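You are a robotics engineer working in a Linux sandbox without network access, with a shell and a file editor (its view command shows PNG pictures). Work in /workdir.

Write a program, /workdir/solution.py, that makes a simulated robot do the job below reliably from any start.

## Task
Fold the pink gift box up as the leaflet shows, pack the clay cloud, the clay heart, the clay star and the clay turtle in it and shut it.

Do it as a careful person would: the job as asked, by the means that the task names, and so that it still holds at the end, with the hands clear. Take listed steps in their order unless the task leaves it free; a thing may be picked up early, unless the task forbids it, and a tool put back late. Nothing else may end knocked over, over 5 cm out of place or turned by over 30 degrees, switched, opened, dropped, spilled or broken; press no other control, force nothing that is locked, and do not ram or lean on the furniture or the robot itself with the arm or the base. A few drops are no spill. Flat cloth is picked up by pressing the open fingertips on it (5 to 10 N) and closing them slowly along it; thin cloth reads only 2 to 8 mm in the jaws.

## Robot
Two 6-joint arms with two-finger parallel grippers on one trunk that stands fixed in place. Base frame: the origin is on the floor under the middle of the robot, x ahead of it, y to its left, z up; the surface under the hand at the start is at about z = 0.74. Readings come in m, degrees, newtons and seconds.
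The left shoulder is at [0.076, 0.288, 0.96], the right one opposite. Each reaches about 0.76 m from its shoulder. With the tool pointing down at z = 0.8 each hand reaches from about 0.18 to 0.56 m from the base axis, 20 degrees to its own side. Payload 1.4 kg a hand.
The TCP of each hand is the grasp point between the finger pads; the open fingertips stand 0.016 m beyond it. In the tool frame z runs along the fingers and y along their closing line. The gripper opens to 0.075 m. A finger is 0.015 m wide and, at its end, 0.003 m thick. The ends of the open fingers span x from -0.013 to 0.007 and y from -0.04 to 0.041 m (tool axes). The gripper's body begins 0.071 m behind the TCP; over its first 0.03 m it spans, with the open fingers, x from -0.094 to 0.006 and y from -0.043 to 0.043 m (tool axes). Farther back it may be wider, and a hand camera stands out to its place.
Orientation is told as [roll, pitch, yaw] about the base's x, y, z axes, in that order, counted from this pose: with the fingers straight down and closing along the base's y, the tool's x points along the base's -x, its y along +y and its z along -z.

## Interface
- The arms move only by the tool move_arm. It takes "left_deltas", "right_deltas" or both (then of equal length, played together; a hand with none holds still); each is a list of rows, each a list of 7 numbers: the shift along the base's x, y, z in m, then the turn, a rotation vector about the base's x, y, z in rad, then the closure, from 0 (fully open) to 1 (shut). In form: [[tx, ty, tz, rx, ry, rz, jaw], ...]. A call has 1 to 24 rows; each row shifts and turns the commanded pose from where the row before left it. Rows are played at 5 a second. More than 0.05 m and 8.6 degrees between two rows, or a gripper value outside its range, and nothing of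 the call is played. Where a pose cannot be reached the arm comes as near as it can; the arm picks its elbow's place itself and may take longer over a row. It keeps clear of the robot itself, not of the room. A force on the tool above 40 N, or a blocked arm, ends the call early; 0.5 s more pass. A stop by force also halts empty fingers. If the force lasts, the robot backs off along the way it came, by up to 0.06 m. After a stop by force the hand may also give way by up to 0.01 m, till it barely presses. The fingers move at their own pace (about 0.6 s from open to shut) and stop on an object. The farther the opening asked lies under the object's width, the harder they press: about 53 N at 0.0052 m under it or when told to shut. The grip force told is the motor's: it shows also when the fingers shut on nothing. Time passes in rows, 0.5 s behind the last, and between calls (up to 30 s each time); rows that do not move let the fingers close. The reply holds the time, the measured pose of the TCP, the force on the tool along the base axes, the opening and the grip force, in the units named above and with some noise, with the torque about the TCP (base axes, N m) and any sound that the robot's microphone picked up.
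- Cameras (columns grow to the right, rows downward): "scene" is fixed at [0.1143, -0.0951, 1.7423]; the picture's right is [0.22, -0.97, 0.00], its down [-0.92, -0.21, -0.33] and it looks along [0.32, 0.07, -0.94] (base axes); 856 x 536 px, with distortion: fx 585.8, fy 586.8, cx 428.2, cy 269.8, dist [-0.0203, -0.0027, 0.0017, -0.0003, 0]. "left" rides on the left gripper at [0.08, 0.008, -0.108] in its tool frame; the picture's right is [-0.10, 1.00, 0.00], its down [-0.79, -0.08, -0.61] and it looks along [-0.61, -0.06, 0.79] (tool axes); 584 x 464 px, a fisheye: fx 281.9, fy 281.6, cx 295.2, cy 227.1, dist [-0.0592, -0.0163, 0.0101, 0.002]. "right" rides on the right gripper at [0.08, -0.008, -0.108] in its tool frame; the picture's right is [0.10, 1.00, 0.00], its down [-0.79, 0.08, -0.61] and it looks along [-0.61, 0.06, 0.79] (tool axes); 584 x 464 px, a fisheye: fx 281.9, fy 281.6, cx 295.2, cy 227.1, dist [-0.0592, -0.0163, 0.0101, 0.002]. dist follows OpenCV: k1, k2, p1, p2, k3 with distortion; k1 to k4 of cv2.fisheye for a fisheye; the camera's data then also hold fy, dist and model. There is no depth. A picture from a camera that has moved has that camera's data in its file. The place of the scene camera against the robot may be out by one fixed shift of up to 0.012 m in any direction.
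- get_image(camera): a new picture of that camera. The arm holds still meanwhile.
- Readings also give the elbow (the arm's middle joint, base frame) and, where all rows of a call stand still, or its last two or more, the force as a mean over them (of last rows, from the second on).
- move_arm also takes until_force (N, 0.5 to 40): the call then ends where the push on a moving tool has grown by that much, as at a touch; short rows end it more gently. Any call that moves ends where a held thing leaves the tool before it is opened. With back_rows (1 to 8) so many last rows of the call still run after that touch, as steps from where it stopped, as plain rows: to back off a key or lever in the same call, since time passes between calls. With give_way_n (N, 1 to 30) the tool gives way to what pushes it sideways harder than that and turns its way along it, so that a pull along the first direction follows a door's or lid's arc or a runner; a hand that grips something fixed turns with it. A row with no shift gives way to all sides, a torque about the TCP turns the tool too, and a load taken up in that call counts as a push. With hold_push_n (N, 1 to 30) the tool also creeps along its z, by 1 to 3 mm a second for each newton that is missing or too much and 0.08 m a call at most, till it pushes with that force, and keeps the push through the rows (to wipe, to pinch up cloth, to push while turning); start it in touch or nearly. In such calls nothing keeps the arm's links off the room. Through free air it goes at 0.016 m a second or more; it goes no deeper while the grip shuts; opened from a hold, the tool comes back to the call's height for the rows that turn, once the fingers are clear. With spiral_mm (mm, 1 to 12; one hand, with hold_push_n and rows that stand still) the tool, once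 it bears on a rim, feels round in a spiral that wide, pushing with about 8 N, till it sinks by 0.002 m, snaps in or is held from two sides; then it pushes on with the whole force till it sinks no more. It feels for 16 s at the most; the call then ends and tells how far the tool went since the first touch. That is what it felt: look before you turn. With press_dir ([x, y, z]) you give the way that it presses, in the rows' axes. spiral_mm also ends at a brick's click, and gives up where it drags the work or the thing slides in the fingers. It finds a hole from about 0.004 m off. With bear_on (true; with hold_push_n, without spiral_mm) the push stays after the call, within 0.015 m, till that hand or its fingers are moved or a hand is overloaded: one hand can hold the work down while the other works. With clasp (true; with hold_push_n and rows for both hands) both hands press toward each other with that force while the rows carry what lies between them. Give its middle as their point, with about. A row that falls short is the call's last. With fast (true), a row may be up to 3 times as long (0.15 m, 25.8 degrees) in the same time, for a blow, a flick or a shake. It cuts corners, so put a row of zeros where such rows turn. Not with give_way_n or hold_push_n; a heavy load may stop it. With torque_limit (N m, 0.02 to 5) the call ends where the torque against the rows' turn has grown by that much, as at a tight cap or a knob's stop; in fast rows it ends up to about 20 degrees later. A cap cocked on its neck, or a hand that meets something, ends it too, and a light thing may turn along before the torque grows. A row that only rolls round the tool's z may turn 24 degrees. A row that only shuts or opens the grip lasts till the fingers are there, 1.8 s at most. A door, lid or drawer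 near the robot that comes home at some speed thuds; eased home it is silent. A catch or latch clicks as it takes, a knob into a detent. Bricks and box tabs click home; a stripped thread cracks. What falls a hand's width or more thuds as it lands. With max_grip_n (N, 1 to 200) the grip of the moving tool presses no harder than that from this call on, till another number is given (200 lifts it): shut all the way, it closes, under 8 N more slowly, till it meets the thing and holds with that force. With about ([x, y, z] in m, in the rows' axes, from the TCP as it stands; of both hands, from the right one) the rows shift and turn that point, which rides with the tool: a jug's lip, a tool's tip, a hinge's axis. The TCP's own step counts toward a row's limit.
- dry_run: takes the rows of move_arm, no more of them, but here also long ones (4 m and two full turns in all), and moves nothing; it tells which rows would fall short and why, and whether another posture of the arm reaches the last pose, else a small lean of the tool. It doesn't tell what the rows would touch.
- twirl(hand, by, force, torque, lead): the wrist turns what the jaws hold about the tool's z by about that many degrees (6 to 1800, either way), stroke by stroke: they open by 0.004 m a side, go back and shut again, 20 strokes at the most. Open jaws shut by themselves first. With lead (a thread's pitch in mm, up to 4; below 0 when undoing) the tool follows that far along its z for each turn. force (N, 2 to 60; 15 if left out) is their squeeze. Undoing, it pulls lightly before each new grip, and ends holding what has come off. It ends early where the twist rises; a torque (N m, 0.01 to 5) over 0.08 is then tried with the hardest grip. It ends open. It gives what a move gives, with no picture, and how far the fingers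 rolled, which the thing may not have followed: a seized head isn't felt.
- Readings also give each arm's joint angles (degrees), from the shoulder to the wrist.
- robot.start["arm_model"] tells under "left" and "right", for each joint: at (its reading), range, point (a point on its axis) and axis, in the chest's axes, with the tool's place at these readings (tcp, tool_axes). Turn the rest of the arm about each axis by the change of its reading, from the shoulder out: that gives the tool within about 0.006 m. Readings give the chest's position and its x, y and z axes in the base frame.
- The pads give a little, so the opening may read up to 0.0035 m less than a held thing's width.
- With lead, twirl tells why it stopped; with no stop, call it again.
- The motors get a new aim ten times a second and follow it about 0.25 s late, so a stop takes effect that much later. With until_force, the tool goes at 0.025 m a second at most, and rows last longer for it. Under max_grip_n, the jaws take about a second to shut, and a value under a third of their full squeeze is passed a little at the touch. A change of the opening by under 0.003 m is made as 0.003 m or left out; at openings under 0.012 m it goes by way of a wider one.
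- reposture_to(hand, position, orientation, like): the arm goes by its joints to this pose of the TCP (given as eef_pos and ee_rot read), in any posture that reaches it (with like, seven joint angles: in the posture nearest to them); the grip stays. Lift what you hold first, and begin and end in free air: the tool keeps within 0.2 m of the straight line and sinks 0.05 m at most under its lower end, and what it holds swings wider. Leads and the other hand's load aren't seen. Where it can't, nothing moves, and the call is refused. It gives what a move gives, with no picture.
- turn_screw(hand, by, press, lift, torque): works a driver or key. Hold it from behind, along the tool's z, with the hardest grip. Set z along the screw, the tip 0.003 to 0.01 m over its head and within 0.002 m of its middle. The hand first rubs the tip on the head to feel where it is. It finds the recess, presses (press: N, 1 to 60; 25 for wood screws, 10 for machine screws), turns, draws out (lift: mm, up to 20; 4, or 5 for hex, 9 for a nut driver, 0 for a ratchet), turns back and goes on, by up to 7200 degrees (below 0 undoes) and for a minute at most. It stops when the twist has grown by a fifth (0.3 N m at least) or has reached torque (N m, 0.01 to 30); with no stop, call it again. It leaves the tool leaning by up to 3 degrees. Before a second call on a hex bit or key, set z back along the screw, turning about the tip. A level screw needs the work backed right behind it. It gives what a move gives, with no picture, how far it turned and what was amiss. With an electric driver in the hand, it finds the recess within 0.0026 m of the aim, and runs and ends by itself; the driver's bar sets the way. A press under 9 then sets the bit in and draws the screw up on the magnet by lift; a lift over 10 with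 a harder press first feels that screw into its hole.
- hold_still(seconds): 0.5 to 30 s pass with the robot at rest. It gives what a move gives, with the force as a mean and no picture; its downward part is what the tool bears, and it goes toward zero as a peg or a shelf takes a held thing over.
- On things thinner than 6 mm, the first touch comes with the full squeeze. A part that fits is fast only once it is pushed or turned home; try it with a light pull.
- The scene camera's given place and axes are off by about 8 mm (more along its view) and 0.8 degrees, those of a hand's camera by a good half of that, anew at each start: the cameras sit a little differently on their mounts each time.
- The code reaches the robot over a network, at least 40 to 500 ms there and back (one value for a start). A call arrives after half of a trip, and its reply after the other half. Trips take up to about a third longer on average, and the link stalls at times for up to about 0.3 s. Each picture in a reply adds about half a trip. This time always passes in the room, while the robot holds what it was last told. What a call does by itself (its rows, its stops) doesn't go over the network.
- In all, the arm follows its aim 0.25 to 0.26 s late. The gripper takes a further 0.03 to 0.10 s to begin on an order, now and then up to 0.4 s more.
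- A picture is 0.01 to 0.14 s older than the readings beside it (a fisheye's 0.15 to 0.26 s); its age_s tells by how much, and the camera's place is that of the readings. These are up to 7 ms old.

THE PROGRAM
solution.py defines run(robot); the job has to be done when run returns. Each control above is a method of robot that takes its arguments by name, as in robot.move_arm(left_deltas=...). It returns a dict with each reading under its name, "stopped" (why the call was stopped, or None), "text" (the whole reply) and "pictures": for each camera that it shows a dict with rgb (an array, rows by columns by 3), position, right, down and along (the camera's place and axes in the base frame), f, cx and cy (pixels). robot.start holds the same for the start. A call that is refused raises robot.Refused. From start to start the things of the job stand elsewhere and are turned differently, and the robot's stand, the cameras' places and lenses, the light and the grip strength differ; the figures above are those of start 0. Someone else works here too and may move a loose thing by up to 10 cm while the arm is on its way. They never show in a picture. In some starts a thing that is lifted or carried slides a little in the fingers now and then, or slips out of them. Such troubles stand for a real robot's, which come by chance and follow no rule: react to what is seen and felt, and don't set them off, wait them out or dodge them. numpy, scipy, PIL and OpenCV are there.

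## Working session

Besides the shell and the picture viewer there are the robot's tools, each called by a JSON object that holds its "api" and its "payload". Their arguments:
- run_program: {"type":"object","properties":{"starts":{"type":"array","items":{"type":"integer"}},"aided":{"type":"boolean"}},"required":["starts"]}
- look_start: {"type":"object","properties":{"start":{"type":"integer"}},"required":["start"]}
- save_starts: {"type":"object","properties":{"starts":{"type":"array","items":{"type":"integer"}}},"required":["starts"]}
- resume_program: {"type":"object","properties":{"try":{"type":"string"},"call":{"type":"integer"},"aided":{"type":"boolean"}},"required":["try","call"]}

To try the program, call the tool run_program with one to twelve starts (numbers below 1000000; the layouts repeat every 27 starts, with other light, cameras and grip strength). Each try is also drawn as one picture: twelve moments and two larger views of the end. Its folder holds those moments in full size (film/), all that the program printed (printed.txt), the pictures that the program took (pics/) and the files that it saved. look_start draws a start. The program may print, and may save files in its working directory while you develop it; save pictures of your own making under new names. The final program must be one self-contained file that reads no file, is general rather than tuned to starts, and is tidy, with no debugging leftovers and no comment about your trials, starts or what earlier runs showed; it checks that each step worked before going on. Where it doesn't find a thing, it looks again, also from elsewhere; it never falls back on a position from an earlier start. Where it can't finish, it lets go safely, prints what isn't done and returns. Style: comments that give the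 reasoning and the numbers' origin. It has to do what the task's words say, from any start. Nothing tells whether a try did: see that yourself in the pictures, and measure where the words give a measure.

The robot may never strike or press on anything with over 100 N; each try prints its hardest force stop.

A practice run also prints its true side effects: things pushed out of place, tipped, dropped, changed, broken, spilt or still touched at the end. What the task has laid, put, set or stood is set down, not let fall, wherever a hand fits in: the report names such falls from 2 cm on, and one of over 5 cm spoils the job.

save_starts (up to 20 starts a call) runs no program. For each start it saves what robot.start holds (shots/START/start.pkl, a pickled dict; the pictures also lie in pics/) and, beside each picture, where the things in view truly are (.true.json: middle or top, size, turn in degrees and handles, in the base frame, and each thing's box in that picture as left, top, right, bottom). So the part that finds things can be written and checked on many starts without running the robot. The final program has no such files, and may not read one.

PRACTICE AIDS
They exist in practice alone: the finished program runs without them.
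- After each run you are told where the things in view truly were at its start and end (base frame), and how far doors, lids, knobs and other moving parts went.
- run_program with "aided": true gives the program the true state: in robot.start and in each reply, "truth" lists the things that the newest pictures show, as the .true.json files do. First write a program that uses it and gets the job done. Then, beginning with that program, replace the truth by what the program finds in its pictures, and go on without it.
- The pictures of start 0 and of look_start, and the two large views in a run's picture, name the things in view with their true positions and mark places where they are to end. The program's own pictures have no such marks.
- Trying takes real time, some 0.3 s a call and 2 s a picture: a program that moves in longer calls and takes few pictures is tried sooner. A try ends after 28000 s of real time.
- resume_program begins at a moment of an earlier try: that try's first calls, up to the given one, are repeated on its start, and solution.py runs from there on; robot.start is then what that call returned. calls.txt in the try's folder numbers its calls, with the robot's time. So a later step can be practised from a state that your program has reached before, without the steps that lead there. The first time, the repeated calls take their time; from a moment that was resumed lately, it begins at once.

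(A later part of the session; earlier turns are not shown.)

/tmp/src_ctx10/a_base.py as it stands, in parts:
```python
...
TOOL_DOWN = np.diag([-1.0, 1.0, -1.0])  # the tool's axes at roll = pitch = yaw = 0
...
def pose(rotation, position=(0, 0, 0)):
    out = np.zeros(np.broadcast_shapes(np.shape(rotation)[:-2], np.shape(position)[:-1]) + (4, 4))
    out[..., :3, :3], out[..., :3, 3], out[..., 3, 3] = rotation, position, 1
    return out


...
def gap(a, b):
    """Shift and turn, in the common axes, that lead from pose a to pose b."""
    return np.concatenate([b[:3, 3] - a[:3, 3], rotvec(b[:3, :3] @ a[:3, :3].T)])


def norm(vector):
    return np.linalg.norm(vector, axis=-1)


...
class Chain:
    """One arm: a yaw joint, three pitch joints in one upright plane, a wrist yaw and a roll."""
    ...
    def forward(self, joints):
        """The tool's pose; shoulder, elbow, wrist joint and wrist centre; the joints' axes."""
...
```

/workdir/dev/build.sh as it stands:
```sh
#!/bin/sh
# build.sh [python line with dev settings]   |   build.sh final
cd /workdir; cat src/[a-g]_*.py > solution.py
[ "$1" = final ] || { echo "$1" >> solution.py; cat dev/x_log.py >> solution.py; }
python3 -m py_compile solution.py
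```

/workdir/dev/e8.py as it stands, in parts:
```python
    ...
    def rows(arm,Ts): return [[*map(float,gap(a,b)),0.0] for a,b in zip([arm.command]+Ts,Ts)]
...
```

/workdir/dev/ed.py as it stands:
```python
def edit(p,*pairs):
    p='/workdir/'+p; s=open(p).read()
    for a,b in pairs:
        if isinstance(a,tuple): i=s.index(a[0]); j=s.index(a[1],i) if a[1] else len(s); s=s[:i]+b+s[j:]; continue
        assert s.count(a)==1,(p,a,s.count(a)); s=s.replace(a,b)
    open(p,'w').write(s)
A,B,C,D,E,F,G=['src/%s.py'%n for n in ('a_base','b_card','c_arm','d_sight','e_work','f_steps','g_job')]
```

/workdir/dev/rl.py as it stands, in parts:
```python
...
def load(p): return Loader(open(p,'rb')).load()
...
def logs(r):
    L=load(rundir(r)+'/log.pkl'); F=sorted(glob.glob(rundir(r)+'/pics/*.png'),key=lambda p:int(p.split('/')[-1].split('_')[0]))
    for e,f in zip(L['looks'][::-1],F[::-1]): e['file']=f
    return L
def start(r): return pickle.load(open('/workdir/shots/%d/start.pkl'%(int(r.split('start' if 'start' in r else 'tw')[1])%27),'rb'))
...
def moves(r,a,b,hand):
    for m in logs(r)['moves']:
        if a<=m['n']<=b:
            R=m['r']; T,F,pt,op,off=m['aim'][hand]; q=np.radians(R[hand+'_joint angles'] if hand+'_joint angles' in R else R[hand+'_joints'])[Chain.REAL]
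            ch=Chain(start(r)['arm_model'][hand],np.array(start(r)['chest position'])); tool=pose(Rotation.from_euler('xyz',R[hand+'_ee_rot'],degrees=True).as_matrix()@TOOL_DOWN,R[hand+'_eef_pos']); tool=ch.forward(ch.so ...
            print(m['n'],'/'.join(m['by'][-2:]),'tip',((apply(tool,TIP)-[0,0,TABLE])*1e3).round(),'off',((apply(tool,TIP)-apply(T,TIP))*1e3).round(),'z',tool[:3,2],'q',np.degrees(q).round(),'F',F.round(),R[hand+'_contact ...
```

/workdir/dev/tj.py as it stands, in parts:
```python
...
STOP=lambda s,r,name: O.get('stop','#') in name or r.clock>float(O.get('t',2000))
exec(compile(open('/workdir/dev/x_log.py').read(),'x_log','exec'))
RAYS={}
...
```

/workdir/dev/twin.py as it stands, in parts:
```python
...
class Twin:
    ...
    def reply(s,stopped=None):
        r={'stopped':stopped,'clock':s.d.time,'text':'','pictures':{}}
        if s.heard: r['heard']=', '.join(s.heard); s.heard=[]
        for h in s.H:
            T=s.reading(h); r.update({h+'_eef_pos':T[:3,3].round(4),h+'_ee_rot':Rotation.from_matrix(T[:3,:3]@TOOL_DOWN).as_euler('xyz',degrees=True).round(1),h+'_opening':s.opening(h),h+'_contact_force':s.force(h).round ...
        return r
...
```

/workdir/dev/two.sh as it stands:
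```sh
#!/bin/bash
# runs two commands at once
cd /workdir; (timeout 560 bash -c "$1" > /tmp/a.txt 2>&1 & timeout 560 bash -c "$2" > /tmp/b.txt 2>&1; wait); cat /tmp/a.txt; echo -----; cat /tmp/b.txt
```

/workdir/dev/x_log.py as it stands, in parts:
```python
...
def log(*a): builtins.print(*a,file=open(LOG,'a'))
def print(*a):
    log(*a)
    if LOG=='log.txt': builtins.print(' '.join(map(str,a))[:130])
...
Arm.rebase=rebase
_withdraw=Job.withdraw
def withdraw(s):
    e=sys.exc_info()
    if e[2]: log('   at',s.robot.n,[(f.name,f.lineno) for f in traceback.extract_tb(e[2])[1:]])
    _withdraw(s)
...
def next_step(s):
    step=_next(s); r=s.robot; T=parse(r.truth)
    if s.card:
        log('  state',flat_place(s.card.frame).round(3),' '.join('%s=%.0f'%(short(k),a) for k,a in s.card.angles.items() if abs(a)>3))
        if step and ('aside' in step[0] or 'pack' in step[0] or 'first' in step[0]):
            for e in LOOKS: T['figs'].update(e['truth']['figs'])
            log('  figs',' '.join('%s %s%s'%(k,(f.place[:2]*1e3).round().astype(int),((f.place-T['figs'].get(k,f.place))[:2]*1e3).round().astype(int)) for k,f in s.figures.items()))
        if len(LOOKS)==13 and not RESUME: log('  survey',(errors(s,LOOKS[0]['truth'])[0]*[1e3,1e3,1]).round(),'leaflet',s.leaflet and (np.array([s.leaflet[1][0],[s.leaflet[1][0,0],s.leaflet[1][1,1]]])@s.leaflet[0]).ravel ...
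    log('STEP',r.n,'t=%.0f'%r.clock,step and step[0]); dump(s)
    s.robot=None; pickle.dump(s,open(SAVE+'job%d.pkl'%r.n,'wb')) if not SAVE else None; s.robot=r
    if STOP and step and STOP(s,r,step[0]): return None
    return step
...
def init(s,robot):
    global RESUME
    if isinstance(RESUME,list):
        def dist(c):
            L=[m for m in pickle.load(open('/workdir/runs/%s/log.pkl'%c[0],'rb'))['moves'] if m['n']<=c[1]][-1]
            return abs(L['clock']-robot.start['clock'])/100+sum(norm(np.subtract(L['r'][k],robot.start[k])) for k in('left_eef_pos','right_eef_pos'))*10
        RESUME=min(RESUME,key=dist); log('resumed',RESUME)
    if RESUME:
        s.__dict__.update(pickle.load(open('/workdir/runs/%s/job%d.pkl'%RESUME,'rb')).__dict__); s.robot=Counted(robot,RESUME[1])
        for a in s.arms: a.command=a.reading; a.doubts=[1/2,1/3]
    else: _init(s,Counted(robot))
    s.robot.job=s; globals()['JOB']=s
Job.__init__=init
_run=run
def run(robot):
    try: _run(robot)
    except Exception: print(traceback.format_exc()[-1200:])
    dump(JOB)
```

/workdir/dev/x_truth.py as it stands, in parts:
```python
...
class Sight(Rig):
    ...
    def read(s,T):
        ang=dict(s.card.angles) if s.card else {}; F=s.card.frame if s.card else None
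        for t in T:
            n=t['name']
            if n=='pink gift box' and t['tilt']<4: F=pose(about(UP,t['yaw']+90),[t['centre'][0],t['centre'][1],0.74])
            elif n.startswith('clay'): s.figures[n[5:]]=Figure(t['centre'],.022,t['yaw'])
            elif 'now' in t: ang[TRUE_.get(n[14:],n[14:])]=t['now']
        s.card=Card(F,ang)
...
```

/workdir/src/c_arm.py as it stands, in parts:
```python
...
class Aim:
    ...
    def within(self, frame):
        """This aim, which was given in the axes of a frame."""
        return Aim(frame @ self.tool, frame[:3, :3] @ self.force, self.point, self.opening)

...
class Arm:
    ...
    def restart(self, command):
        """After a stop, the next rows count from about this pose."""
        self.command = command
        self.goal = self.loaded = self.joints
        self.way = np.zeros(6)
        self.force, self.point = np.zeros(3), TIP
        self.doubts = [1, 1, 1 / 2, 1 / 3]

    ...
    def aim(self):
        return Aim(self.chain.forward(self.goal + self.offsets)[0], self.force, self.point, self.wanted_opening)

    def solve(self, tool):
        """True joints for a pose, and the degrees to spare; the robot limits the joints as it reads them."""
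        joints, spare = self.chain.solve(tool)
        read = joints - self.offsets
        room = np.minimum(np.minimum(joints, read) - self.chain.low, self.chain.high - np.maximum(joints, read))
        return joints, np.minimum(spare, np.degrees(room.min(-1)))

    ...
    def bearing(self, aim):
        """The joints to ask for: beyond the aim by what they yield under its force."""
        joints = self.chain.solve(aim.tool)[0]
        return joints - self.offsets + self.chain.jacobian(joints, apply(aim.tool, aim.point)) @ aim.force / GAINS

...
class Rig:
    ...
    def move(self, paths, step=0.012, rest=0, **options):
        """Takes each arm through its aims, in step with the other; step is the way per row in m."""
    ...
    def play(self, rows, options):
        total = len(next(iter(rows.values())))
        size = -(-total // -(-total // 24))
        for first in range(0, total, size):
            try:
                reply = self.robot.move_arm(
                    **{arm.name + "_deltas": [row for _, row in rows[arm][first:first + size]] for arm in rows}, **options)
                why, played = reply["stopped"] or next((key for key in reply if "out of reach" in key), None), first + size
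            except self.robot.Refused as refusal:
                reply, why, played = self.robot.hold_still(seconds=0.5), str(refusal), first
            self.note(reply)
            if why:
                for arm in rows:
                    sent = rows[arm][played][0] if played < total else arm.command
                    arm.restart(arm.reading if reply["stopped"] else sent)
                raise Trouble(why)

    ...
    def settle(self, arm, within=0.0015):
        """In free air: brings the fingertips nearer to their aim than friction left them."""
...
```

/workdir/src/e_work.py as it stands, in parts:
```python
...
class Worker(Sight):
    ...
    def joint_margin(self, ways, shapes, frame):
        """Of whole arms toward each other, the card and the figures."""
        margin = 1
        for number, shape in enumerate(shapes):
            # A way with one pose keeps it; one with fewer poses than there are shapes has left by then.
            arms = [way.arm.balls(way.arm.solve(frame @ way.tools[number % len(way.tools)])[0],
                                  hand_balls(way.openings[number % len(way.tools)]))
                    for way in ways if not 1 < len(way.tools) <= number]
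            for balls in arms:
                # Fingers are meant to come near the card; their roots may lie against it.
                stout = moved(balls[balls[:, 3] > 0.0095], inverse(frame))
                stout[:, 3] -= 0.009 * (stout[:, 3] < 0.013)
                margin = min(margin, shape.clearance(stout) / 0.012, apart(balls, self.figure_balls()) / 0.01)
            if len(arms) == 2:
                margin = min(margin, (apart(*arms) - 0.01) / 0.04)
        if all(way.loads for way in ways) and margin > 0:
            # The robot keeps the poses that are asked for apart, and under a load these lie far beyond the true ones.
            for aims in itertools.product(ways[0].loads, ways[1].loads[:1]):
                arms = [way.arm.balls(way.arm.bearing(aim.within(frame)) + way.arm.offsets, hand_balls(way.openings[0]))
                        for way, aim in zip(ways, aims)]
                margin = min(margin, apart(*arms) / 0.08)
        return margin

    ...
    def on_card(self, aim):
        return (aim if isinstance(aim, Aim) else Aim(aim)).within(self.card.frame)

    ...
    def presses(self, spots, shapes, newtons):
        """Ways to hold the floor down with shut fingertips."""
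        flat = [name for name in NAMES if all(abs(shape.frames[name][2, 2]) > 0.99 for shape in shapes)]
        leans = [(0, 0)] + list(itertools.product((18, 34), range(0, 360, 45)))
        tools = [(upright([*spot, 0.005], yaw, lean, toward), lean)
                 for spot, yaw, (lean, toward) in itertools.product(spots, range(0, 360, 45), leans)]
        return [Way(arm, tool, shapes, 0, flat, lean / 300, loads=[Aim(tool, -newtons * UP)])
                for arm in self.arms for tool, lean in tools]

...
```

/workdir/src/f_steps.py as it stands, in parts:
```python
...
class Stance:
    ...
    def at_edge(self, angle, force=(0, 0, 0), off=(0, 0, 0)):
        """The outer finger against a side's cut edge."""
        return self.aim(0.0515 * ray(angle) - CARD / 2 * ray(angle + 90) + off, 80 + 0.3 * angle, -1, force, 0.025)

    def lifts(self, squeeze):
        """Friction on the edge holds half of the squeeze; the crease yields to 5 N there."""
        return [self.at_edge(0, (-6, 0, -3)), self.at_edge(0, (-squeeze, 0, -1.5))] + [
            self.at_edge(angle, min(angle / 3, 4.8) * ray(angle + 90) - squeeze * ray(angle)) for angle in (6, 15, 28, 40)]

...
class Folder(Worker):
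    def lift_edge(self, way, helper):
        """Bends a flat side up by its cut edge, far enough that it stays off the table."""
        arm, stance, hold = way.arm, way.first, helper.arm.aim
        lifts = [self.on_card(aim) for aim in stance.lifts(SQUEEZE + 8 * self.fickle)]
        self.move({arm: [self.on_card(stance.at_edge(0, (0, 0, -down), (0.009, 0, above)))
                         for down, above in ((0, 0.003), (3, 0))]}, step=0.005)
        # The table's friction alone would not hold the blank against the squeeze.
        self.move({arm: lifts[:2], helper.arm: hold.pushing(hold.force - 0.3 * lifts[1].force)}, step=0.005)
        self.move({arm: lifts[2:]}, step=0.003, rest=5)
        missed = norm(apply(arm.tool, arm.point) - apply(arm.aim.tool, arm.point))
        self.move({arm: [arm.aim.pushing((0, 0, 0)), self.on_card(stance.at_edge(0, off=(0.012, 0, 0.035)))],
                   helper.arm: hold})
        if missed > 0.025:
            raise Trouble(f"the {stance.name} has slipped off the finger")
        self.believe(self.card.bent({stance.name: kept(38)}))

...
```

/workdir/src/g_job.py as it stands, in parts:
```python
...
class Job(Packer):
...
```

```bash
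cd /workdir; cat > /tmp/q1.py <<'EOF'
exec(open('/workdir/dev/rl.py').read())
for r in ['039_start0','039_start5','040_start5']:
    L=logs(r)['moves']; print(r)
    for i,m in enumerate(L):
        if m['by'][-1]=='travel' and (i+1==len(L) or L[i+1]['by'][-1]!='travel' or L[i+1]['n']!=m['n']+1):
            out=[]
            for hand in('left','right'):
                R=m['r']; T,F,pt,op,off=m['aim'][hand]
                ch=Chain(start(r)['arm_model'][hand],np.array(start(r)['chest position'])); tool=pose(Rotation.from_euler('xyz',R[hand+'_ee_rot'],degrees=True).as_matrix()@TOOL_DOWN,R[hand+'_eef_pos'])
                q=ch.solve(tool)[0]; g=ch.solve(T)[0]-off
                out.append('%s %s %s'%(hand[0],(gap(ch.forward(g)[0],tool)[:3]*1e3).round().astype(int),np.degrees(q-g).round(1)))
            if m['n']>(150 if r!='039_start0' else 0) and m['n']<235: print(m['n'],m['by'][-2],*out)
EOF
python /tmp/q1.py | head -90
```

```text
039_start0
2 park l [-1  2  1] [ 0.3 -0.3 -0.1  0.2 -0.2  0.5] r [-2  0  1] [ 0.1  0.1 -0.3  0.7  0.4  0.2]
4 survey l [-3 -1  0] [-0.3 -0.2  0.3  0.2  0.  -0.3] r [-2 -1  1] [ 0.1  0.1 -0.3  0.7  0.4  0.2]
7 survey l [-1  2 -1] [ 0.2  0.   0.2  0.   0.1 -0. ] r [-2 -1  1] [ 0.   0.  -0.2  0.7  0.4  0.1]
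10 survey l [-1  1  0] [ 0.1 -0.2  0.3 -0.1  0.   0.1] r [-2  0  1] [ 0.1  0.  -0.1  0.6  0.4  0.2]
13 survey l [ 1 -1  0] [ 0.1  0.2 -0.2 -0.1  0.4 -0.2] r [-2 -1  1] [ 0.1  0.1 -0.2  0.7  0.4  0.2]
16 survey l [1 0 2] [ 0.1 -0.3  0.1 -0.3  0.1  0.4] r [-2 -1  0] [ 0.   0.1 -0.1  0.7  0.4  0.2]
19 survey l [-1  0  0] [-0.2 -0.3  0.2 -0.  -0.6 -0.3] r [-3 -1  0] [ 0.   0.  -0.   0.6  0.4  0.1]
23 survey l [-1  0 -2] [ 0.2  0.1  0.4 -0.2  0.   0.1] r [0 1 1] [ 0.2  0.1 -0.4  0.4  0.2 -0. ]
26 survey l [ 0  1 -1] [ 0.2  0.   0.3 -0.2  0.  -0. ] r [ 0 -1 -1] [-0.1 -0.1  0.3 -0.3 -0.   0.2]
29 survey l [ 0  1 -1] [ 0.2  0.   0.2 -0.2  0.   0. ] r [ 0 -1  0] [-0.1 -0.2  0.1  0.1  0.1 -0.3]
32 survey l [ 0  0 -1] [ 0.1  0.4 -0.1  0.2 -0.1 -0.2] r [-1 -1  1] [-0.1 -0.5  0.7 -0.1 -0.1 -0.1]
35 survey l [ 0  1 -1] [ 0.2  0.4 -0.1  0.1 -0.1 -0.1] r [-1  0  1] [ 0.  -0.2 -0.1  0.3 -0.1 -0. ]
38 survey l [ 0  1 -1] [ 0.2  0.4 -0.2  0.1 -0.1 -0.1] r [-1 -1 -1] [-0.  -0.1  0.1  0.2  0.3  0.1]
42 carry l [0 0 1] [ 0.1 -0.4  0.4 -0.5  0.1  0.2] r [-2  0 -1] [ 0.  -0.1  0.2  0.2  0.1  0.1]
51 carry l [-1  1 -1] [ 0.1  0.3  0.   0.  -0.1  0. ] r [-1  0  0] [-0.  -0.1  0.1  0.2  0.1  0.2]
59 carry l [-2 -2  3] [-0.3 -1.   1.4 -0.8  0.   0. ] r [-1  0  1] [-0.1 -0.  -0.1  0.2  0.1  0.1]
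70 carry l [-1  0 -2] [ 0.1 -0.   0.5 -0.5  0.  -0. ] r [ 0 -1  1] [-0.1  0.  -0.3  0.3  0.1  0.2]
78 carry l [-3  2  0] [ 0.4 -0.5  0.5  0.1 -0.1  0.4] r [-3  1 -1] [ 0.1 -0.6  1.2 -0.4 -0.  -0. ]
94 park l [-2  1  0] [ 0.2 -0.3  0.4  0.1 -0.1  0.2] r [0 0 0] [-0.3 -0.  -0.1  0.1 -0.2 -0.2]
96 look_round l [-4  2  0] [-0.3 -0.8  1.  -0.1 -0.1 -0.3] r [-1 -1  0] [-0.4 -0.1  0.1  0.2 -0.2 -0.2]
100 look_round l [-2  1  0] [ 0.4 -0.4  0.4 -0.   0.1  0.3] r [ 0  0 -2] [-0.   0.2  0.1 -0.1  0.   0.4]
104 carry l [-2  1  0] [ 0.5 -0.5  0.4  0.   0.3  0.4] r [-1  1  3] [ 0.2 -0.5  0.3  0.3  0.3  0.1]
115 carry l [-3  1 -1] [ 0.5 -0.5  0.6  0.   0.3  0.4] r [-2 -2 -5] [ 0.1  0.4  0.4 -0.4 -0.1  0.3]
125 carry l [-4  1 -1] [-0.2 -0.4  0.6 -0.   0.6 -0.3] r [-2 -1  0] [-0.1 -0.4  0.4  0.1  0.1 -0. ]
137 carry l [-3  1  0] [-0.1 -0.4  0.5  0.  -0.7 -0.5] r [-3 -1 -1] [-0.2 -0.4  0.5  0.2  0.1  0. ]
145 carry l [-3 -1 -1] [-0.3 -0.8  0.7 -0.1 -0.1 -0.6] r [ 0 -1  1] [-0.1 -0.3  0.3 -0.3 -0.  -0.2]
154 carry l [-2 -2  1] [-0.4 -0.9  0.5 -0.1 -0.1 -0.6] r [-2 -2  1] [ 0.1 -0.7  1.  -0.2  0.2  0. ]
163 carry l [-2  0  0] [-0.2 -0.3  0.5 -0.1  0.2 -0.2] r [-4 -1 -2] [-0.2 -0.1  0.5  0.5  0.1 -0.1]
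172 carry l [-2  0  1] [ 0.2 -0.5  0.4  0.   0.3 -0.1] r [-5 -1 -2] [-0.3 -0.1  0.6  0.5  0.1  0. ]
180 hover l [ 0 -3  1] [-0.4 -0.2 -0.1 -0.3 -0.2 -0.7] r [-5 -1 -2] [-0.3 -0.1  0.7  0.5  0.1  0. ]
184 hover l [-5  6 -7] [-0.3  0.4  0.6  0.8 -1.3 -0.2] r [-2  0  1] [-0.  -0.3  0.3  0.2 -0.1  0.1]
201 park l [-19  29 -56] [  2.4  -0.7  13.8 -12.3  -7.6   2.7] r [7 5 8] [ 0.6 -0.  -1.9  0.5 -1.1  0.5]
203 look_round l [-20  29 -55] [ -3.6  -3.3  16.2 -11.1  -9.4  -2.4] r [7 5 9] [ 0.5 -0.  -2.   0.5 -1.1  0.4]
207 look_round l [-19  27 -56] [  1.9  -0.6  13.7 -12.2  -7.5   1.3] r [6 6 8] [-0.7  0.9 -2.3  0.5 -2.  -0.6]
210 park l [-19  27 -56] [  2.   -0.6  13.7 -12.1  -7.5   1.3] r [ 5  4 11] [ 0.2 -0.6 -2.1  1.  -1.2 -0.3]
212 hover l [-19  27 -56] [  2.   -0.6  13.7 -12.1  -7.5   1.3] r [4 5 9] [ 1.  -2.3  0.7 -0.9  1.1  2.1]
216 hover l [-16  75 -21] [  1.6   0.7   4.4   4.7 -14.1   3.1] r [-3 -4 -5] [ 1.2 -1.3  1.2  0.4  4.7  0.8]
219 hover l [-13  76 -20] [  1.3   1.1   3.5   5.5 -15.6   3.1] r [-3 -4 -5] [ 1.2 -1.3  1.2  0.4  4.7  0.8]
222 hover l [-13  76 -20] [  1.2   1.1   3.5   5.6 -15.8   3.2] r [-3 -4 -5] [ 1.2 -1.3  1.2  0.4  4.7  0.8]
234 park l [-4  0 -6] [ 0.3 -0.3  1.7 -0.8  0.1  0.1] r [43 56 63] [  3.   15.9 -26.5  17.2 -16.6  -0.3]
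039_start5
152 carry l [-2 -1  1] [-0.  -0.5  0.6  0.  -0.2 -0.4] r [ 1 -2 -2] [-0.2 -0.2  0.7 -1.   0.3  0.1]
161 hover l [0 0 0] [ 0.1 -0.1  0.2 -0.1  0.2  0.1] r [1 3 1] [ 0.2 -0.  -0.2 -0.3 -0.1  0.1]
165 hover l [-1 -1  1] [-0.1 -0.3  0.4 -0.2  0.  -0.4] r [-5 -7 -8] [ 0.1  0.6  0.6  0.5  0.9 -0.5]
182 park l [-16 -65  21] [-7.4 -5.7 -0.   3.5 12.6 -6.5] r [-20 -25 -45] [-1.5 -2.5 12.4 -9.7  7.6 -1.3]
184 look_round l [-16 -65  21] [ -4.2   7.4 -12.1   5.5  11.6  -2.9] r [-21 -25 -45] [-1.5 -2.4 12.4 -9.7  7.6 -1.3]
188 look_round l [-14 -65  21] [-7.6 -5.4 -0.3  3.1 12.3 -7.3] r [-21 -22 -45] [  3.3  -4.5  15.  -10.7   8.3   3. ]
191 park l [-14 -65  21] [-7.6 -5.4 -0.3  3.1 12.3 -7.3] r [-19 -24 -43] [-1.4 -2.2 11.7 -9.3  7.3 -1.1]
195 hover l [-14 -65  21] [-7.6 -5.5 -0.2  3.  12.3 -7.3] r [   0 -104  -18] [-10.3  -3.2  -2.2  20.7   8.  -17.9]
202 park l [-10 -67  17] [-7.7 -4.5  0.1  1.8 12.8 -6.6] r [ 1  7 -1] [ 0.3  1.9 -1.   1.  -1.7  1.6]
204 look_round l [-11 -65  20] [ -3.7   8.1 -12.5   5.4  12.2  -1.8] r [1 7 0] [ 0.3  1.9 -1.1  1.1 -1.7  1.6]
208 look_round l [ -9 -68  23] [-8.3 -4.8 -0.9  2.6 12.5 -7.5] r [ 2  7 -1] [-0.1  3.1 -3.5  2.5 -1.3  1.1]
211 park l [ -9 -68  22] [-8.3 -4.9 -0.8  2.5 12.5 -7.5] r [ 1  8 -1] [ 0.7  1.6 -0.8  1.  -1.4  2.2]
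213 hover l [-10 -68  22] [-8.2 -4.9 -0.8  2.6 12.5 -7.5] r [ 7  7 -1] [-0.1  2.7 -4.   1.8 -2.   0.6]
217 hover l [-15 -67  19] [-5.  -1.1 -0.5 -3.9 11.  -4.6] r [ 3  2 -5] [-0.2  2.1 -2.4  1.2 -0.7  0. ]
220 hover l [-13 -68  20] [-4.9 -0.9 -0.8 -4.1 11.1 -4.7] r [ 3  2 -5] [-0.2  2.1 -2.4  1.2 -0.7  0. ]
223 hover l [-11 -68  20] [-4.8 -0.7 -1.3 -4.  11.2 -4.7] r [ 3  2 -5] [-0.2  2.1 -2.4  1.2 -0.7  0. ]
232 park l [-17 -69  15] [-8.3 -5.   1.1  2.3 12.8 -7.4] r [ 2  8 -1] [ 0.7  2.  -1.   0.9 -1.5  2.2]
234 look_round l [-10 -67  21] [ -3.8   8.7 -13.5   5.9  11.8  -2.1] r [ 1  8 -1] [ 0.7  2.  -0.9  1.  -1.5  2.3]
040_start5
161 hover l [4 3 8] [ 0.6  0.  -1.8  0.8  0.1  0.7] r [1 2 7] [ 0.2 -0.9 -0.5  1.1  0.3  0.4]
165 hover l [1 1 4] [ 0.2 -1.1  0.7 -0.2 -0.1  0.3] r [-10 -10  -8] [ 0.2  0.2  0.9  1.6  0.9 -0.3]
181 park l [1 1 2] [ 0.3  0.1 -0.6  0.4 -0.2 -0.3] r [-2  0  2] [-0.  -0.4 -0.2  0.6  0.1  0.3]
183 look_round l [-1  0  2] [ 0.  -0.1 -0.5  0.8  0.3 -0.3] r [-2  0  2] [-0.  -0.4 -0.1  0.6  0.1  0.3]
187 look_round l [3 0 0] [-0.3  0.3 -0.4 -0.2 -0.3 -0.8] r [-1  2  1] [ 0.1  0.1 -0.3  0.1 -0.4 -0.1]
190 park l [ 2 -1  1] [-0.3  0.4 -0.4 -0.  -0.3 -0.9] r [ 1 -1  3] [-0.4  0.  -0.7  0.3 -0.  -0.2]
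193 hover l [2 0 0] [-0.3  0.4 -0.4 -0.  -0.4 -0.9] r [ 0 -2  0] [-0.4 -0.1  0.   0.5 -0.4 -0. ]
202 park l [ 4 -1  0] [-0.4  0.9 -0.8 -0.  -0.  -0.4] r [2 4 1] [ 1.4  0.4 -0.4  0.2  0.4  1.4]
204 look_round l [ 7 -3  0] [ 0.4  1.4 -1.2 -0.4  0.4  0.5] r [2 4 1] [ 1.4  0.5 -0.5  0.2  0.4  1.4]
208 look_round l [ 7 -2  1] [-0.7  1.3 -1.2 -0.3 -0.1 -0.6] r [-3  2  1] [ 0.4  0.1 -0.5  0.7 -0.1  0.5]
211 park l [ 7 -2  0] [-0.6  1.3 -1.1 -0.3 -0.1 -0.6] r [ 1 -4  1] [-0.9  0.2 -0.5  0.2  0.1 -0.6]
214 hover l [ 6 -2  0] [-0.6  1.3 -1.1 -0.3 -0.1 -0.6] r [-2  0 -1] [ 0.   0.1  0.1  0.  -0.3 -0.2]
224 park l [10 -2  0] [-0.9  2.1 -1.6 -0.7 -0.  -0.3] r [0 0 0] [ 0.3 -0.1  0.  -0.1  0.3  0.1]
226 look_round l [ 9 -3  0] [ 0.7  2.1 -2.  -0.   1.   1.6] r [1 0 0] [ 0.3 -0.2  0.  -0.1  0.3  0.1]
230 look_round l [11 -3  0] [-0.9  2.  -1.6 -0.8  0.3 -0.4] r [-2  1 -3] [ 0.2  0.2  0.3 -0.2 -0.2 -0.1]
233 park l [11 -3  0] [-0.8  2.  -1.6 -0.7  0.3 -0.4] r [0 2 0] [ 0.7 -0.1  0.   0.1  0.5  1. ]
```

```bash
cd /workdir; cat > /tmp/e1.py <<'EOF'
exec(open('/workdir/dev/ed.py').read())
edit(F,("""        return [self.at_edge(0, (-6, 0, -3)), self.at_edge(0, (-squeeze, 0, -1.5))] + [""",
"""        return [self.at_edge(0, (-6, 0, -4)), self.at_edge(0, (-squeeze, 0, -2.5))] + ["""),
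("""        self.move({arm: [self.on_card(stance.at_edge(0, (0, 0, -down), (0.009, 0, above)))
                         for down, above in ((0, 0.003), (3, 0))]}, step=0.005)
""","""        self.move({arm: self.on_card(stance.at_edge(0, off=(0.009, 0, 0.006)))}, rest=1)
        self.settle(arm)
        self.move({arm: [self.on_card(stance.at_edge(0, (0, 0, -down), (0.009, 0, 0))) for down in (0, 5)]}, step=0.005)
"""))
edit(C,("""                for arm in rows:
                    sent = rows[arm][played][0] if played < total else arm.command
                    arm.restart(arm.reading if reply["stopped"] else sent)
""","""                for arm in self.arms if reply["stopped"] else rows:
                    arm.restart(arm.reading if reply["stopped"] else rows[arm][played][0] if played < total else arm.command)
"""))
edit(E,("""        if all(way.loads for way in ways) and margin > 0:
""","""        for way, aim in [(way, aim.within(frame)) for way in ways for aim in way.loads if margin > 0]:
            # An arm counts as blocked when it is 0.115 m from the pose asked for, as it may be under a load.
            yielded = gap(aim.tool, way.arm.chain.forward(way.arm.bearing(aim) + way.arm.offsets)[0])
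            margin = min(margin, (0.11 - norm(yielded[:3])) / 0.03)
        if all(way.loads for way in ways) and margin > 0:
"""),("itertools.product((18, 34), range(0, 360, 45))","itertools.product((12, 24), range(0, 360, 45))"))
s=open('/workdir/dev/x_log.py').read()
s=s.replace("for a in s.arms: a.command=a.reading; a.doubts=[1/2,1/3]","for a in s.arms: a.doubts=[1,1/2,1/3]")
open('/workdir/dev/x_log.py','w').write(s)
EOF
python /tmp/e1.py; cat dev/u5.py | head -40; dev/two.sh "python dev/u5.py 0 .353 -.079 3" "python dev/u5.py 5 .373 .045 -13" 2>&1 | tail -40
```

```text
exec(open('/workdir/dev/tw.py').read())
# u5.py layout x y dir [k=v]: first side with a row by row trace
n=int(sys.argv[1]); x,y,a=map(float,sys.argv[2:5]); kw=dict(err=.5)|{k:float(v) for k,v in (t.split('=') for t in sys.argv[5:])}
if 'seed' in kw: kw['seed']=int(kw['seed'])
v=kw.pop('v',0)
W=Twin(n,box=place_at(x,y,a),figs=FAR,**kw); W.run(.5); W.start['truth']=W.truth(); J=Folder(W)
_r=W.run; K=[0]
def run(t):
    _r(t); K[0]+=1
    if v and W.calls>=8 and K[0]%2==0:
        h=[a for a in J.arms if a.wanted_opening>0 or a.force[2]>-10][0]; T=h.chain.forward(W.d.qpos[W.qa[h.name]])[0]; o=W.d.qpos[W.fa[h.name]]
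        P=[apply(inverse(W.frame())@T,TIP+[0,s*o,0])*1e3 for s in(1,-1)]; p=max(P,key=lambda p:abs(p[1]))
        print(W.calls,'r %.1f z %.1f'%(abs(p[1])-76.5,p[2]),'rise %.0f'%np.degrees(np.arccos(abs(T[1,2]))),state(W),{k:x for k,x in W.contacts().items() if h.name+' finger' in k})
W.run=run
def stop(*a): raise Trouble('done')
J.fold_side=stop
play(W,J,0,0)
side1 FAILED Trouble('done') [('stop', 15)] rs=53 {'right side|right finger1': 46.7, 'right side|right finger-1': 46.3}
side1  0-18 t=37 [ 0.345 -0.072  3.516] rs=53 
-----
side1 FAILED Trouble('done') [('stop', 15)] ls=53 {'left side|left finger1': 45.2, 'left side|left finger-1': 47.1}
side1  0-18 t=38 [  0.37    0.037 -13.955] ls=53 
```

```bash
cd /workdir; dev/build.sh "GUARD=True; RESUME=[('039_start0',178),('039_start5',158)]; STOP=lambda s,r,name: s.fickle>.1"
```

```text
(no output)
```

{"api": "resume_program", "payload": {"try": "039_start5", "call": 158, "aided": true}}

```text
start 5: the program ran to its end; ended at 297 s after 6 calls; force stops 0; side effects: none; picture: runs/041_start5/film.png
truly, at the start (base frame, m): pink gift box middle [0.371, 0.045, 0.741], turned -103.0 degrees; clay cloud middle [0.484, 0.327, 0.749], turned 79.0 degrees; pink gift box inside top [0.373, 0.045, 0.743], turned -103.0 degrees; clay heart middle [0.391, 0.229, 0.749], turned -161.0 degrees; clay star middle [0.471, -0.209, 0.749], turned 44.0 degrees; clay turtle middle [0.549, -0.179, 0.749], turned 47.0 degrees; pink gift box right side middle [0.347, -0.054, 0.741], turned to -0.0 degrees (shut 90.0, open 0.0); pink gift box left side middle [0.394, 0.144, 0.741], turned to -0.0 degrees (shut 90.0, open 0.0); pink gift box left front ear middle [0.29, 0.169, 0.741], turned to -0.0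 degrees (shut 90.0, open 0.0); pink gift box right front ear middle [0.243, -0.029, 0.741], turned to -0.0 degrees (shut 90.0, open 0.0); pink gift box right back ear middle [0.451, -0.079, 0.741], turned to 0.0 degrees (shut 90.0, open 0.0); pink gift box front wall middle [0.267, 0.07, 0.741], turned to -0.0 degrees (shut 90.0, open 0.0); pink gift box wall top middle [0.238, 0.076, 0.741], turned to -0.0 degrees (shut 90.0, open 0.0); pink gift box left back ear middle [0.498, 0.12, 0.741], turned to 0.0 degrees (shut 90.0, open 0.0); pink gift box inner wall middle [0.211, 0.083, 0.741], turned to 0.0 degrees (shut 90.0, open 0.0); pink gift box back wall middle [0.475, 0.02, 0.741], turned to -0.0 degrees (shut 90.0, open 0.0)
truly, at the end (base frame, m): pink gift box middle [0.371, 0.045, 0.741], turned -103.0 degrees; clay cloud middle [0.484, 0.327, 0.749], turned 79.0 degrees; pink gift box inside top [0.373, 0.045, 0.743], turned -103.0 degrees; clay heart middle [0.26, 0.414, 0.749], turned -84.0 degrees; clay star middle [0.417, 0.413, 0.749], turned -78.0 degrees; clay turtle middle [0.342, 0.403, 0.749], turned 30.0 degrees; pink gift box left front ear middle [0.29, 0.169, 0.741], turned to -0.0 degrees (shut 90.0, open 0.0); pink gift box left side middle [0.394, 0.144, 0.741], turned to -0.0 degrees (shut 90.0, open 0.0); pink gift box inner wall middle [0.211, 0.083, 0.741], turned to 0.0 degrees (shut 90.0, open 0.0); pink gift box wall top middle [0.238, 0.076, 0.741], turned to -0.0 degrees (shut 90.0, open 0.0); pink gift box front wall middle [0.267, 0.07, 0.741], turned to -0.0 degrees (shut 90.0, open 0.0); pink gift box right side middle [0.347, -0.054, 0.741], turned to -0.0 degrees (shut 90.0, open 0.0); pink gift box right front ear middle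 [0.243, -0.029, 0.741], turned to -0.0 degrees (shut 90.0, open 0.0); pink gift box right back ear middle [0.451, -0.079, 0.741], turned to 0.0 degrees (shut 90.0, open 0.0); pink gift box left back ear middle [0.498, 0.12, 0.741], turned to 0.0 degrees (shut 90.0, open 0.0); pink gift box back wall middle [0.475, 0.02, 0.741], turned to -0.0 degrees (shut 90.0, open 0.0)
truly, parts that move: pink gift box right side turns from 90 (shut) to 0 (open) degrees: -0 at the start, -0 to -0 on the way, -0 at the end; pink gift box left side turns from 90 (shut) to 0 (open) degrees: -0 at the start, -0 to -0 on the way, -0 at the end; pink gift box left front ear turns from 90 (shut) to 0 (open) degrees: -0 at the start, -0 to -0 on the way, -0 at the end; pink gift box right front ear turns from 90 (shut) to 0 (open) degrees: -0 at the start, -0 to -0 on the way, -0 at the end; pink gift box right back ear turns from 90 (shut) to 0 (open) degrees: 0 at the start, 0 to 0 on the way, 0 at the end; pink gift box front wall turns from 90 (shut) to 0 (open) degrees: -0 at the start, -0 to -0 on the way, -0 at the end; pink gift box wall top turns from 90 (shut) to 0 (open) degrees: -0 at the start, -0 to -0 on the way, -0 at the end; pink gift box left back ear turns from 90 (shut) to 0 (open) degrees: 0 at the start, 0 to 0 on the way, 0 at the end
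The box is folded, packed and shut.
```

```bash
cd /workdir; cat runs/041_start5/log.txt; cat runs/041_start5/calls.txt | tail -8 | cut -c1-200
```

```text
resumed ('039_start5', 158)
  state [  0.373   0.045 -12.991] 
  figs heart [267 417][0 0] star [412 410][0 0] turtle [340 403][0 0] cloud [483 327][0 0]
STEP 158 t=0 raising the first side
The box is folded, packed and shut.
157 287.9 s hold_still
158 288.1 s get_image
159 289.1 s move_arm
160 289.9 s move_arm
161 291.6 s move_arm
162 293.2 s move_arm
163 294.0 s move_arm
164 296.5 s move_arm
```

```bash
cd /workdir; python - <<'EOF'
s=open('/workdir/dev/x_log.py').read()
s=s.replace("        for a in s.arms: a.doubts=[1,1/2,1/3]","        s.fickle=0\n        for a in s.arms: a.doubts=[1,1/2,1/3]")
s=s.replace("    if e[2]: log(","    if e[2]: TROUBLES.append(1); log(")
s=s.replace("_withdraw=Job.withdraw\n","_withdraw=Job.withdraw; TROUBLES=[]\n")
s=s.replace("    if STOP and step and STOP(s,r,step[0]): return None","    if STOP and step and STOP(s,r,step[0]): print('DEV STOP before',step[0]); s.work=None; raise SystemExit_")
s=s.replace("    except Exception: print","    except SystemExit_: pass\n    except Exception: print")
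s=s.replace("_run=run\n","_run=run\nclass SystemExit_(Exception): pass\n").replace(" s.work=None;","")
open('/workdir/dev/x_log.py','w').write(s)
EOF
dev/build.sh "GUARD=True; RESUME=[('039_start0',178),('039_start5',158)]; STOP=lambda s,r,name: len(TROUBLES)>=2"
```

```text
(no output)
```

{"api": "resume_program", "payload": {"try": "039_start5", "call": 158, "aided": true}}

```text
start 5: the program ran to its end; ended at 432 s after 77 calls; force stops 0; side effects: none; picture: runs/042_start5/film.png
truly, at the start (base frame, m): pink gift box middle [0.371, 0.045, 0.741], turned -103.0 degrees; clay cloud middle [0.484, 0.327, 0.749], turned 79.0 degrees; pink gift box inside top [0.373, 0.045, 0.743], turned -103.0 degrees; clay heart middle [0.391, 0.229, 0.749], turned -161.0 degrees; clay star middle [0.471, -0.209, 0.749], turned 44.0 degrees; clay turtle middle [0.549, -0.179, 0.749], turned 47.0 degrees; pink gift box right side middle [0.347, -0.054, 0.741], turned to -0.0 degrees (shut 90.0, open 0.0); pink gift box left side middle [0.394, 0.144, 0.741], turned to -0.0 degrees (shut 90.0, open 0.0); pink gift box left front ear middle [0.29, 0.169, 0.741], turned to -0.0 degrees (shut 90.0, open 0.0); pink gift box right front ear middle [0.243, -0.029, 0.741], turned to -0.0 degrees (shut 90.0, open 0.0); pink gift box right back ear middle [0.451, -0.079, 0.741], turned to 0.0 degrees (shut 90.0, open 0.0); pink gift box front wall middle [0.267, 0.07, 0.741], turned to -0.0 degrees (shut 90.0, open 0.0); pink gift box wall top middle [0.238, 0.076, 0.741], turned to -0.0 degrees (shut 90.0, open 0.0); pink gift box left back ear middle [0.498, 0.12, 0.741], turned to 0.0 degrees (shut 90.0, open 0.0); pink gift box inner wall middle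 [0.211, 0.083, 0.741], turned to 0.0 degrees (shut 90.0, open 0.0); pink gift box back wall middle [0.475, 0.02, 0.741], turned to -0.0 degrees (shut 90.0, open 0.0)
truly, at the end (base frame, m): pink gift box middle [0.369, 0.031, 0.742], turned -102.0 degrees; clay cloud middle [0.484, 0.327, 0.749], turned 79.0 degrees; pink gift box inside top [0.371, 0.031, 0.743], turned -102.0 degrees; clay heart middle [0.26, 0.414, 0.749], turned -84.0 degrees; clay star middle [0.417, 0.413, 0.749], turned -78.0 degrees; clay turtle middle [0.342, 0.403, 0.749], turned 30.0 degrees; pink gift box left front ear middle [0.286, 0.153, 0.744], turned to 0.0 degrees (shut 90.0, open 0.0); pink gift box left side middle [0.391, 0.131, 0.744], turned to 6.2 degrees (shut 90.0, open 0.0); pink gift box inner wall middle [0.208, 0.066, 0.742], turned to -0.0 degrees (shut 90.0, open 0.0); pink gift box wall top middle [0.236, 0.06, 0.742], turned to -0.0 degrees (shut 90.0, open 0.0); pink gift box front wall middle [0.264, 0.054, 0.742], turned to 0.0 degrees (shut 90.0, open 0.0); pink gift box right side middle [0.348, -0.069, 0.742], turned to 0.0 degrees (shut 90.0, open 0.0); pink gift box right front ear middle [0.243, -0.046, 0.742], turned to 0.0 degrees (shut 90.0, open 0.0); pink gift box right back ear middle [0.452, -0.091, 0.742], turned to 0.0 degrees (shut 90.0, open 0.0); pink gift box left back ear middle [0.495, 0.108, 0.744], turned to 0.0 degrees (shut 90.0, open 0.0); pink gift box right lid wing middle [0.558, -0.103, 0.742], turned to 0.0 degrees (shut 90.0, open 0.0)
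truly, parts that move: pink gift box right side turns from 90 (shut) to 0 (open) degrees: -0 at the start, -0 to -0 on the way, 0 at the end; pink gift box left side turns from 90 (shut) to 0 (open) degrees: -0 at the start, -0 to 19.3 on the way, 6.2 at the end; pink gift box left front ear turns from 90 (shut) to 0 (open) degrees: -0 at the start, -0 to -0 on the way, 0 at the end; pink gift box right front ear turns from 90 (shut) to 0 (open) degrees: -0 at the start, -0 to -0 on the way, 0 at the end; pink gift box right back ear turns from 90 (shut) to 0 (open) degrees: 0 at the start, 0 to 0 on the way, 0 at the end; pink gift box front wall turns from 90 (shut) to 0 (open) degrees: -0 at the start, -0 to -0 on the way, 0 at the end; pink gift box wall top turns from 90 (shut) to 0 (open) degrees: -0 at the start, -0 to -0 on the way, -0 at the end; pink gift box left back ear turns from 90 (shut) to 0 (open) degrees: 0 at the start, 0 to 0 on the way, 0 at the end
Trouble in raising the first side: the left side has slipped off the finger
Trouble in raising the first side: the left hand has no hold of the card
DEV STOP before raising the first side
```

```bash
cd /workdir; cat runs/042_start5/log.txt; cat > /tmp/q2.py <<'EOF'
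exec(open('/workdir/dev/rl.py').read())
r=sys.argv[1]; a,b=int(sys.argv[2]),int(sys.argv[3])
for hand in sys.argv[4:]:
    print(hand); moves(r,a,b,hand)
EOF
python /tmp/q2.py 042_start5 160 175 left right
```

```text
resumed ('039_start5', 158)
  state [  0.373   0.045 -12.991] 
  figs heart [267 417][0 0] star [412 410][0 0] turtle [340 403][0 0] cloud [483 327][0 0]
STEP 158 t=0 raising the first side
   plan  left [  0.37   0.04 -12.99] score 0.40 (None, 0.08) 4.1s
   look 163 r ok 99/2 [1 0 0] 
   look 167 l ok 78/0 [1 0 0] 
Trouble in raising the first side: the left side has slipped off the finger
   at 175 [('first_side', 1537), ('lift_edge', 1516)]
   look 186 s ok 33/0 x13 [5 0 0] rs=0-8
   look 189 l ok 183/0 [ 4 -2  0] 
   look 193 r ok 193/0 [ 4 -1  0] 
  state [  0.373   0.035 -12.232] 
  figs heart [266 409][ 6 -5] star [418 405][ 1 -8] turtle [342 398][ 0 -5] cloud [485 322][ 1 -5]
STEP 194 t=354 raising the first side
   plan  left [  0.37   0.03 -12.23] score 0.20 (None, 0.04) 4.2s
   look 198 r ok 89/3 [3 0 0] 
   look 202 l ok 82/0 [ 3 -1  0] 
   rebase 211 left [ 2. 10.  6.] [-6.  -2.2 -2.3]
Trouble in raising the first side: the left hand has no hold of the card
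   at 216 [('first_side', 1543), ('clamp', 1343), ('check_grip', 1348)]
   look 227 s ok 32/0 x13 [ 1 -4  0] 
   look 230 l ok 181/1 [ 3 -2  0] 
   look 234 r ok 193/0 [ 4 -1  0] 
  state [  0.373   0.03  -12.005] ls=6
  figs heart [266 408][ 6 -6] star [418 405][ 1 -8] turtle [342 398][ 0 -5] cloud [485 322][ 1 -5]
STEP 235 t=432 raising the first side
DEV STOP before raising the first side
left
160 park/travel tip [249. 320. 210.] off [-1. -0.  0.] z [ 0.08  0.01 -1.  ] q [ -6. -13. 119.  70.  91.  -2.] F [0. 0. 0.] [1.9, 0.0, 1.9] op 50.6 g 0.0
161 hover/travel tip [249. 320. 210.] off [-1. -0. -0.] z [ 0.08  0.01 -1.  ] q [ -6. -13. 119.  70.  91.  -2.] F [0. 0. 0.] [2.9, 0.7, 0.4] op 50.6 g 0.0
162 picture/wait tip [249. 320. 210.] off [-1. -0. -0.] z [ 0.08  0.01 -1.  ] q [ -6. -13. 119.  70.  91.  -2.] F [0. 0. 0.] [2.3, 0.4, 0.8] op 50.6 g 0.0
164 first_side/press tip [249. 320. 210.] off [-1. -0. -0.] z [ 0.08  0.01 -1.  ] q [ -6. -13. 119.  70.  91.  -2.] F [0. 0. 0.] [2.3, 0.3, 0.3] op 50.6 g 0.0
165 hover/travel tip [400. 167.  17.] off [-0.  0.  0.] z [-0.03 -0.17 -0.98] q [17. 42. 96. 41. 81. -2.] F [0. 0. 0.] [-3.6, 0.8, 1.3] op 26.6 g 0.0
166 picture/wait tip [400. 167.  17.] off [-0.  0.  0.] z [-0.03 -0.17 -0.98] q [17. 42. 96. 41. 81. -2.] F [0. 0. 0.] [-3.4, 0.6, 1.0] op 26.6 g 0.0
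168 first_side/lift_edge tip [399. 167.   8.] off [-2.  1. -0.] z [-0.04 -0.16 -0.99] q [17. 44. 96. 41. 81. -2.] F [0. 0. 0.] [-1.7, 1.4, 0.8] op 26.6 g 0.1
169 lift_edge/settle tip [403. 166.   8.] off [ 2. -0. -0.] z [-0.04 -0.17 -0.98] q [17. 44. 96. 40. 80. -2.] F [0. 0. 0.] [-3.2, 0.6, 1.0] op 26.6 g 0.2
170 lift_edge/settle tip [399. 166.   6.] off [-1.  0. -2.] z [-0.04 -0.17 -0.99] q [17. 44. 96. 40. 80. -2.] F [0. 0. 0.] [2.6, 0.4, -1.5] op 26.6 g 0.0
171 lift_edge/settle tip [403. 165.  10.] off [ 2. -1.  2.] z [-0.04 -0.17 -0.99] q [17. 44. 95. 41. 80. -2.] F [0. 0. 0.] [-1.9, 0.7, -0.8] op 26.6 g 0.0
172 first_side/lift_edge tip [404. 166.   1.] off [ 3.  0. -2.] z [-0.03 -0.17 -0.99] q [17. 45. 96. 39. 81. -2.] F [ 0.  0. -5.] [4.7, -0.3, 7.2] op 26.6 g 0.1
173 first_side/lift_edge tip [401. 151.   3.] off [ 2. -6.  1.] z [-0.04 -0.2  -0.98] q [18. 45. 96. 39. 79. -0.] F [ -3. -12.  -2.] [5.5, 10.0, -1.9] op 25.1 g 5.7
174 first_side/lift_edge tip [386.  79.  35.] off [-11. -68.   2.] z [-0.03 -0.2  -0.98] q [28. 43. 91. 43. 79.  9.] F [ -3. -12.  -4.] [-2.0, 1.5, 0.9] op 24.0 g 0.1
175 first_side/lift_edge tip [401. 170.  37.] off [-0.  1. -0.] z [-0.04 -0.16 -0.99] q [16. 40. 95. 45. 81. -2.] F [0. 0. 0.] [3.4, -0.9, -0.7] op 24.0 g 0.1
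right
160 park/travel tip [ 251. -321.  208.] off [ 1. -2. -2.] z [ 0.09 -0.02 -1.  ] q [ -7. -13. 118.  70.  90.   5.] F [0. 0. 0.] [0.4, 0.9, -2.1] op 49.8 g 0.1
161 hover/travel tip [371.   8.  29.] off [-0.  2.  1.] z [-0.21  0.35 -0.91] q [31. 55. 76. 51. 65. 45.] F [0. 0. 0.] [-3.5, -2.1, 0.4] op 0.0 g 15.3
162 picture/wait tip [371.   8.  29.] off [-0.  2.  1.] z [-0.21  0.34 -0.91] q [31. 55. 76. 51. 65. 45.] F [0. 0. 0.] [-4.0, -1.2, 1.8] op 0.0 g 15.0
164 first_side/press tip [367.  12.  -1.] off [ 1. -4. -6.] z [-0.21  0.33 -0.92] q [32. 58. 78. 46. 66. 46.] F [  0.   0. -24.] [1.0, -1.4, 24.8] op 0.0 g 14.8
165 hover/travel tip [367.  12.  -1.] off [ 1. -4. -6.] z [-0.21  0.33 -0.92] q [32. 58. 78. 46. 66. 46.] F [  0.   0. -24.] [0.6, 0.8, 24.3] op 0.0 g 14.8
166 picture/wait tip [367.  12.  -1.] off [ 1. -4. -6.] z [-0.21  0.33 -0.92] q [32. 58. 78. 46. 66. 46.] F [  0.   0. -24.] [1.0, -0.2, 24.2] op 0.0 g 14.7
168 first_side/lift_edge tip [367.  11.  -1.] off [ 1. -4. -6.] z [-0.21  0.33 -0.92] q [32. 58. 78. 46. 66. 46.] F [  0.   0. -24.] [0.2, -1.1, 24.9] op 0.0 g 14.4
169 lift_edge/settle tip [367.  12.  -1.] off [ 1. -4. -6.] z [-0.21  0.33 -0.92] q [32. 58. 78. 46. 66. 46.] F [  0.   0. -24.] [0.7, -0.5, 25.3] op 0.0 g 15.0
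170 lift_edge/settle tip [367.  11.  -1.] off [ 1. -4. -6.] z [-0.21  0.33 -0.92] q [32. 58. 78. 46. 66. 46.] F [  0.   0. -24.] [0.3, -1.3, 24.6] op 0.0 g 14.6
171 lift_edge/settle tip [367.  12.  -1.] off [ 1. -4. -6.] z [-0.21  0.33 -0.92] q [32. 58. 78. 46. 66. 46.] F [  0.   0. -24.] [0.2, -0.3, 24.3] op 0.0 g 14.9
172 first_side/lift_edge tip [367.  12.  -1.] off [ 1. -4. -6.] z [-0.21  0.33 -0.92] q [32. 58. 78. 46. 66. 46.] F [  0.   0. -24.] [0.6, -0.5, 25.1] op 0.0 g 14.1
173 first_side/lift_edge tip [367.  13.   0.] off [ 1. -3. -5.] z [-0.21  0.33 -0.92] q [32. 58. 77. 46. 66. 46.] F [  1.   4. -23.] [-4.1, -6.0, 20.2] op 0.0 g 14.8
174 first_side/lift_edge tip [367.  13.   0.] off [ 2. -3. -5.] z [-0.21  0.33 -0.92] q [32. 58. 77. 46. 66. 46.] F [  1.   4. -23.] [-3.4, -6.0, 21.3] op 0.0 g 15.2
175 first_side/lift_edge tip [367.   9.  -2.] off [ 1. -7. -7.] z [-0.21  0.33 -0.92] q [32. 58. 78. 46. 66. 46.] F [  0.   0. -24.] [0.8, 1.0, 25.3] op 0.0 g 15.0
```

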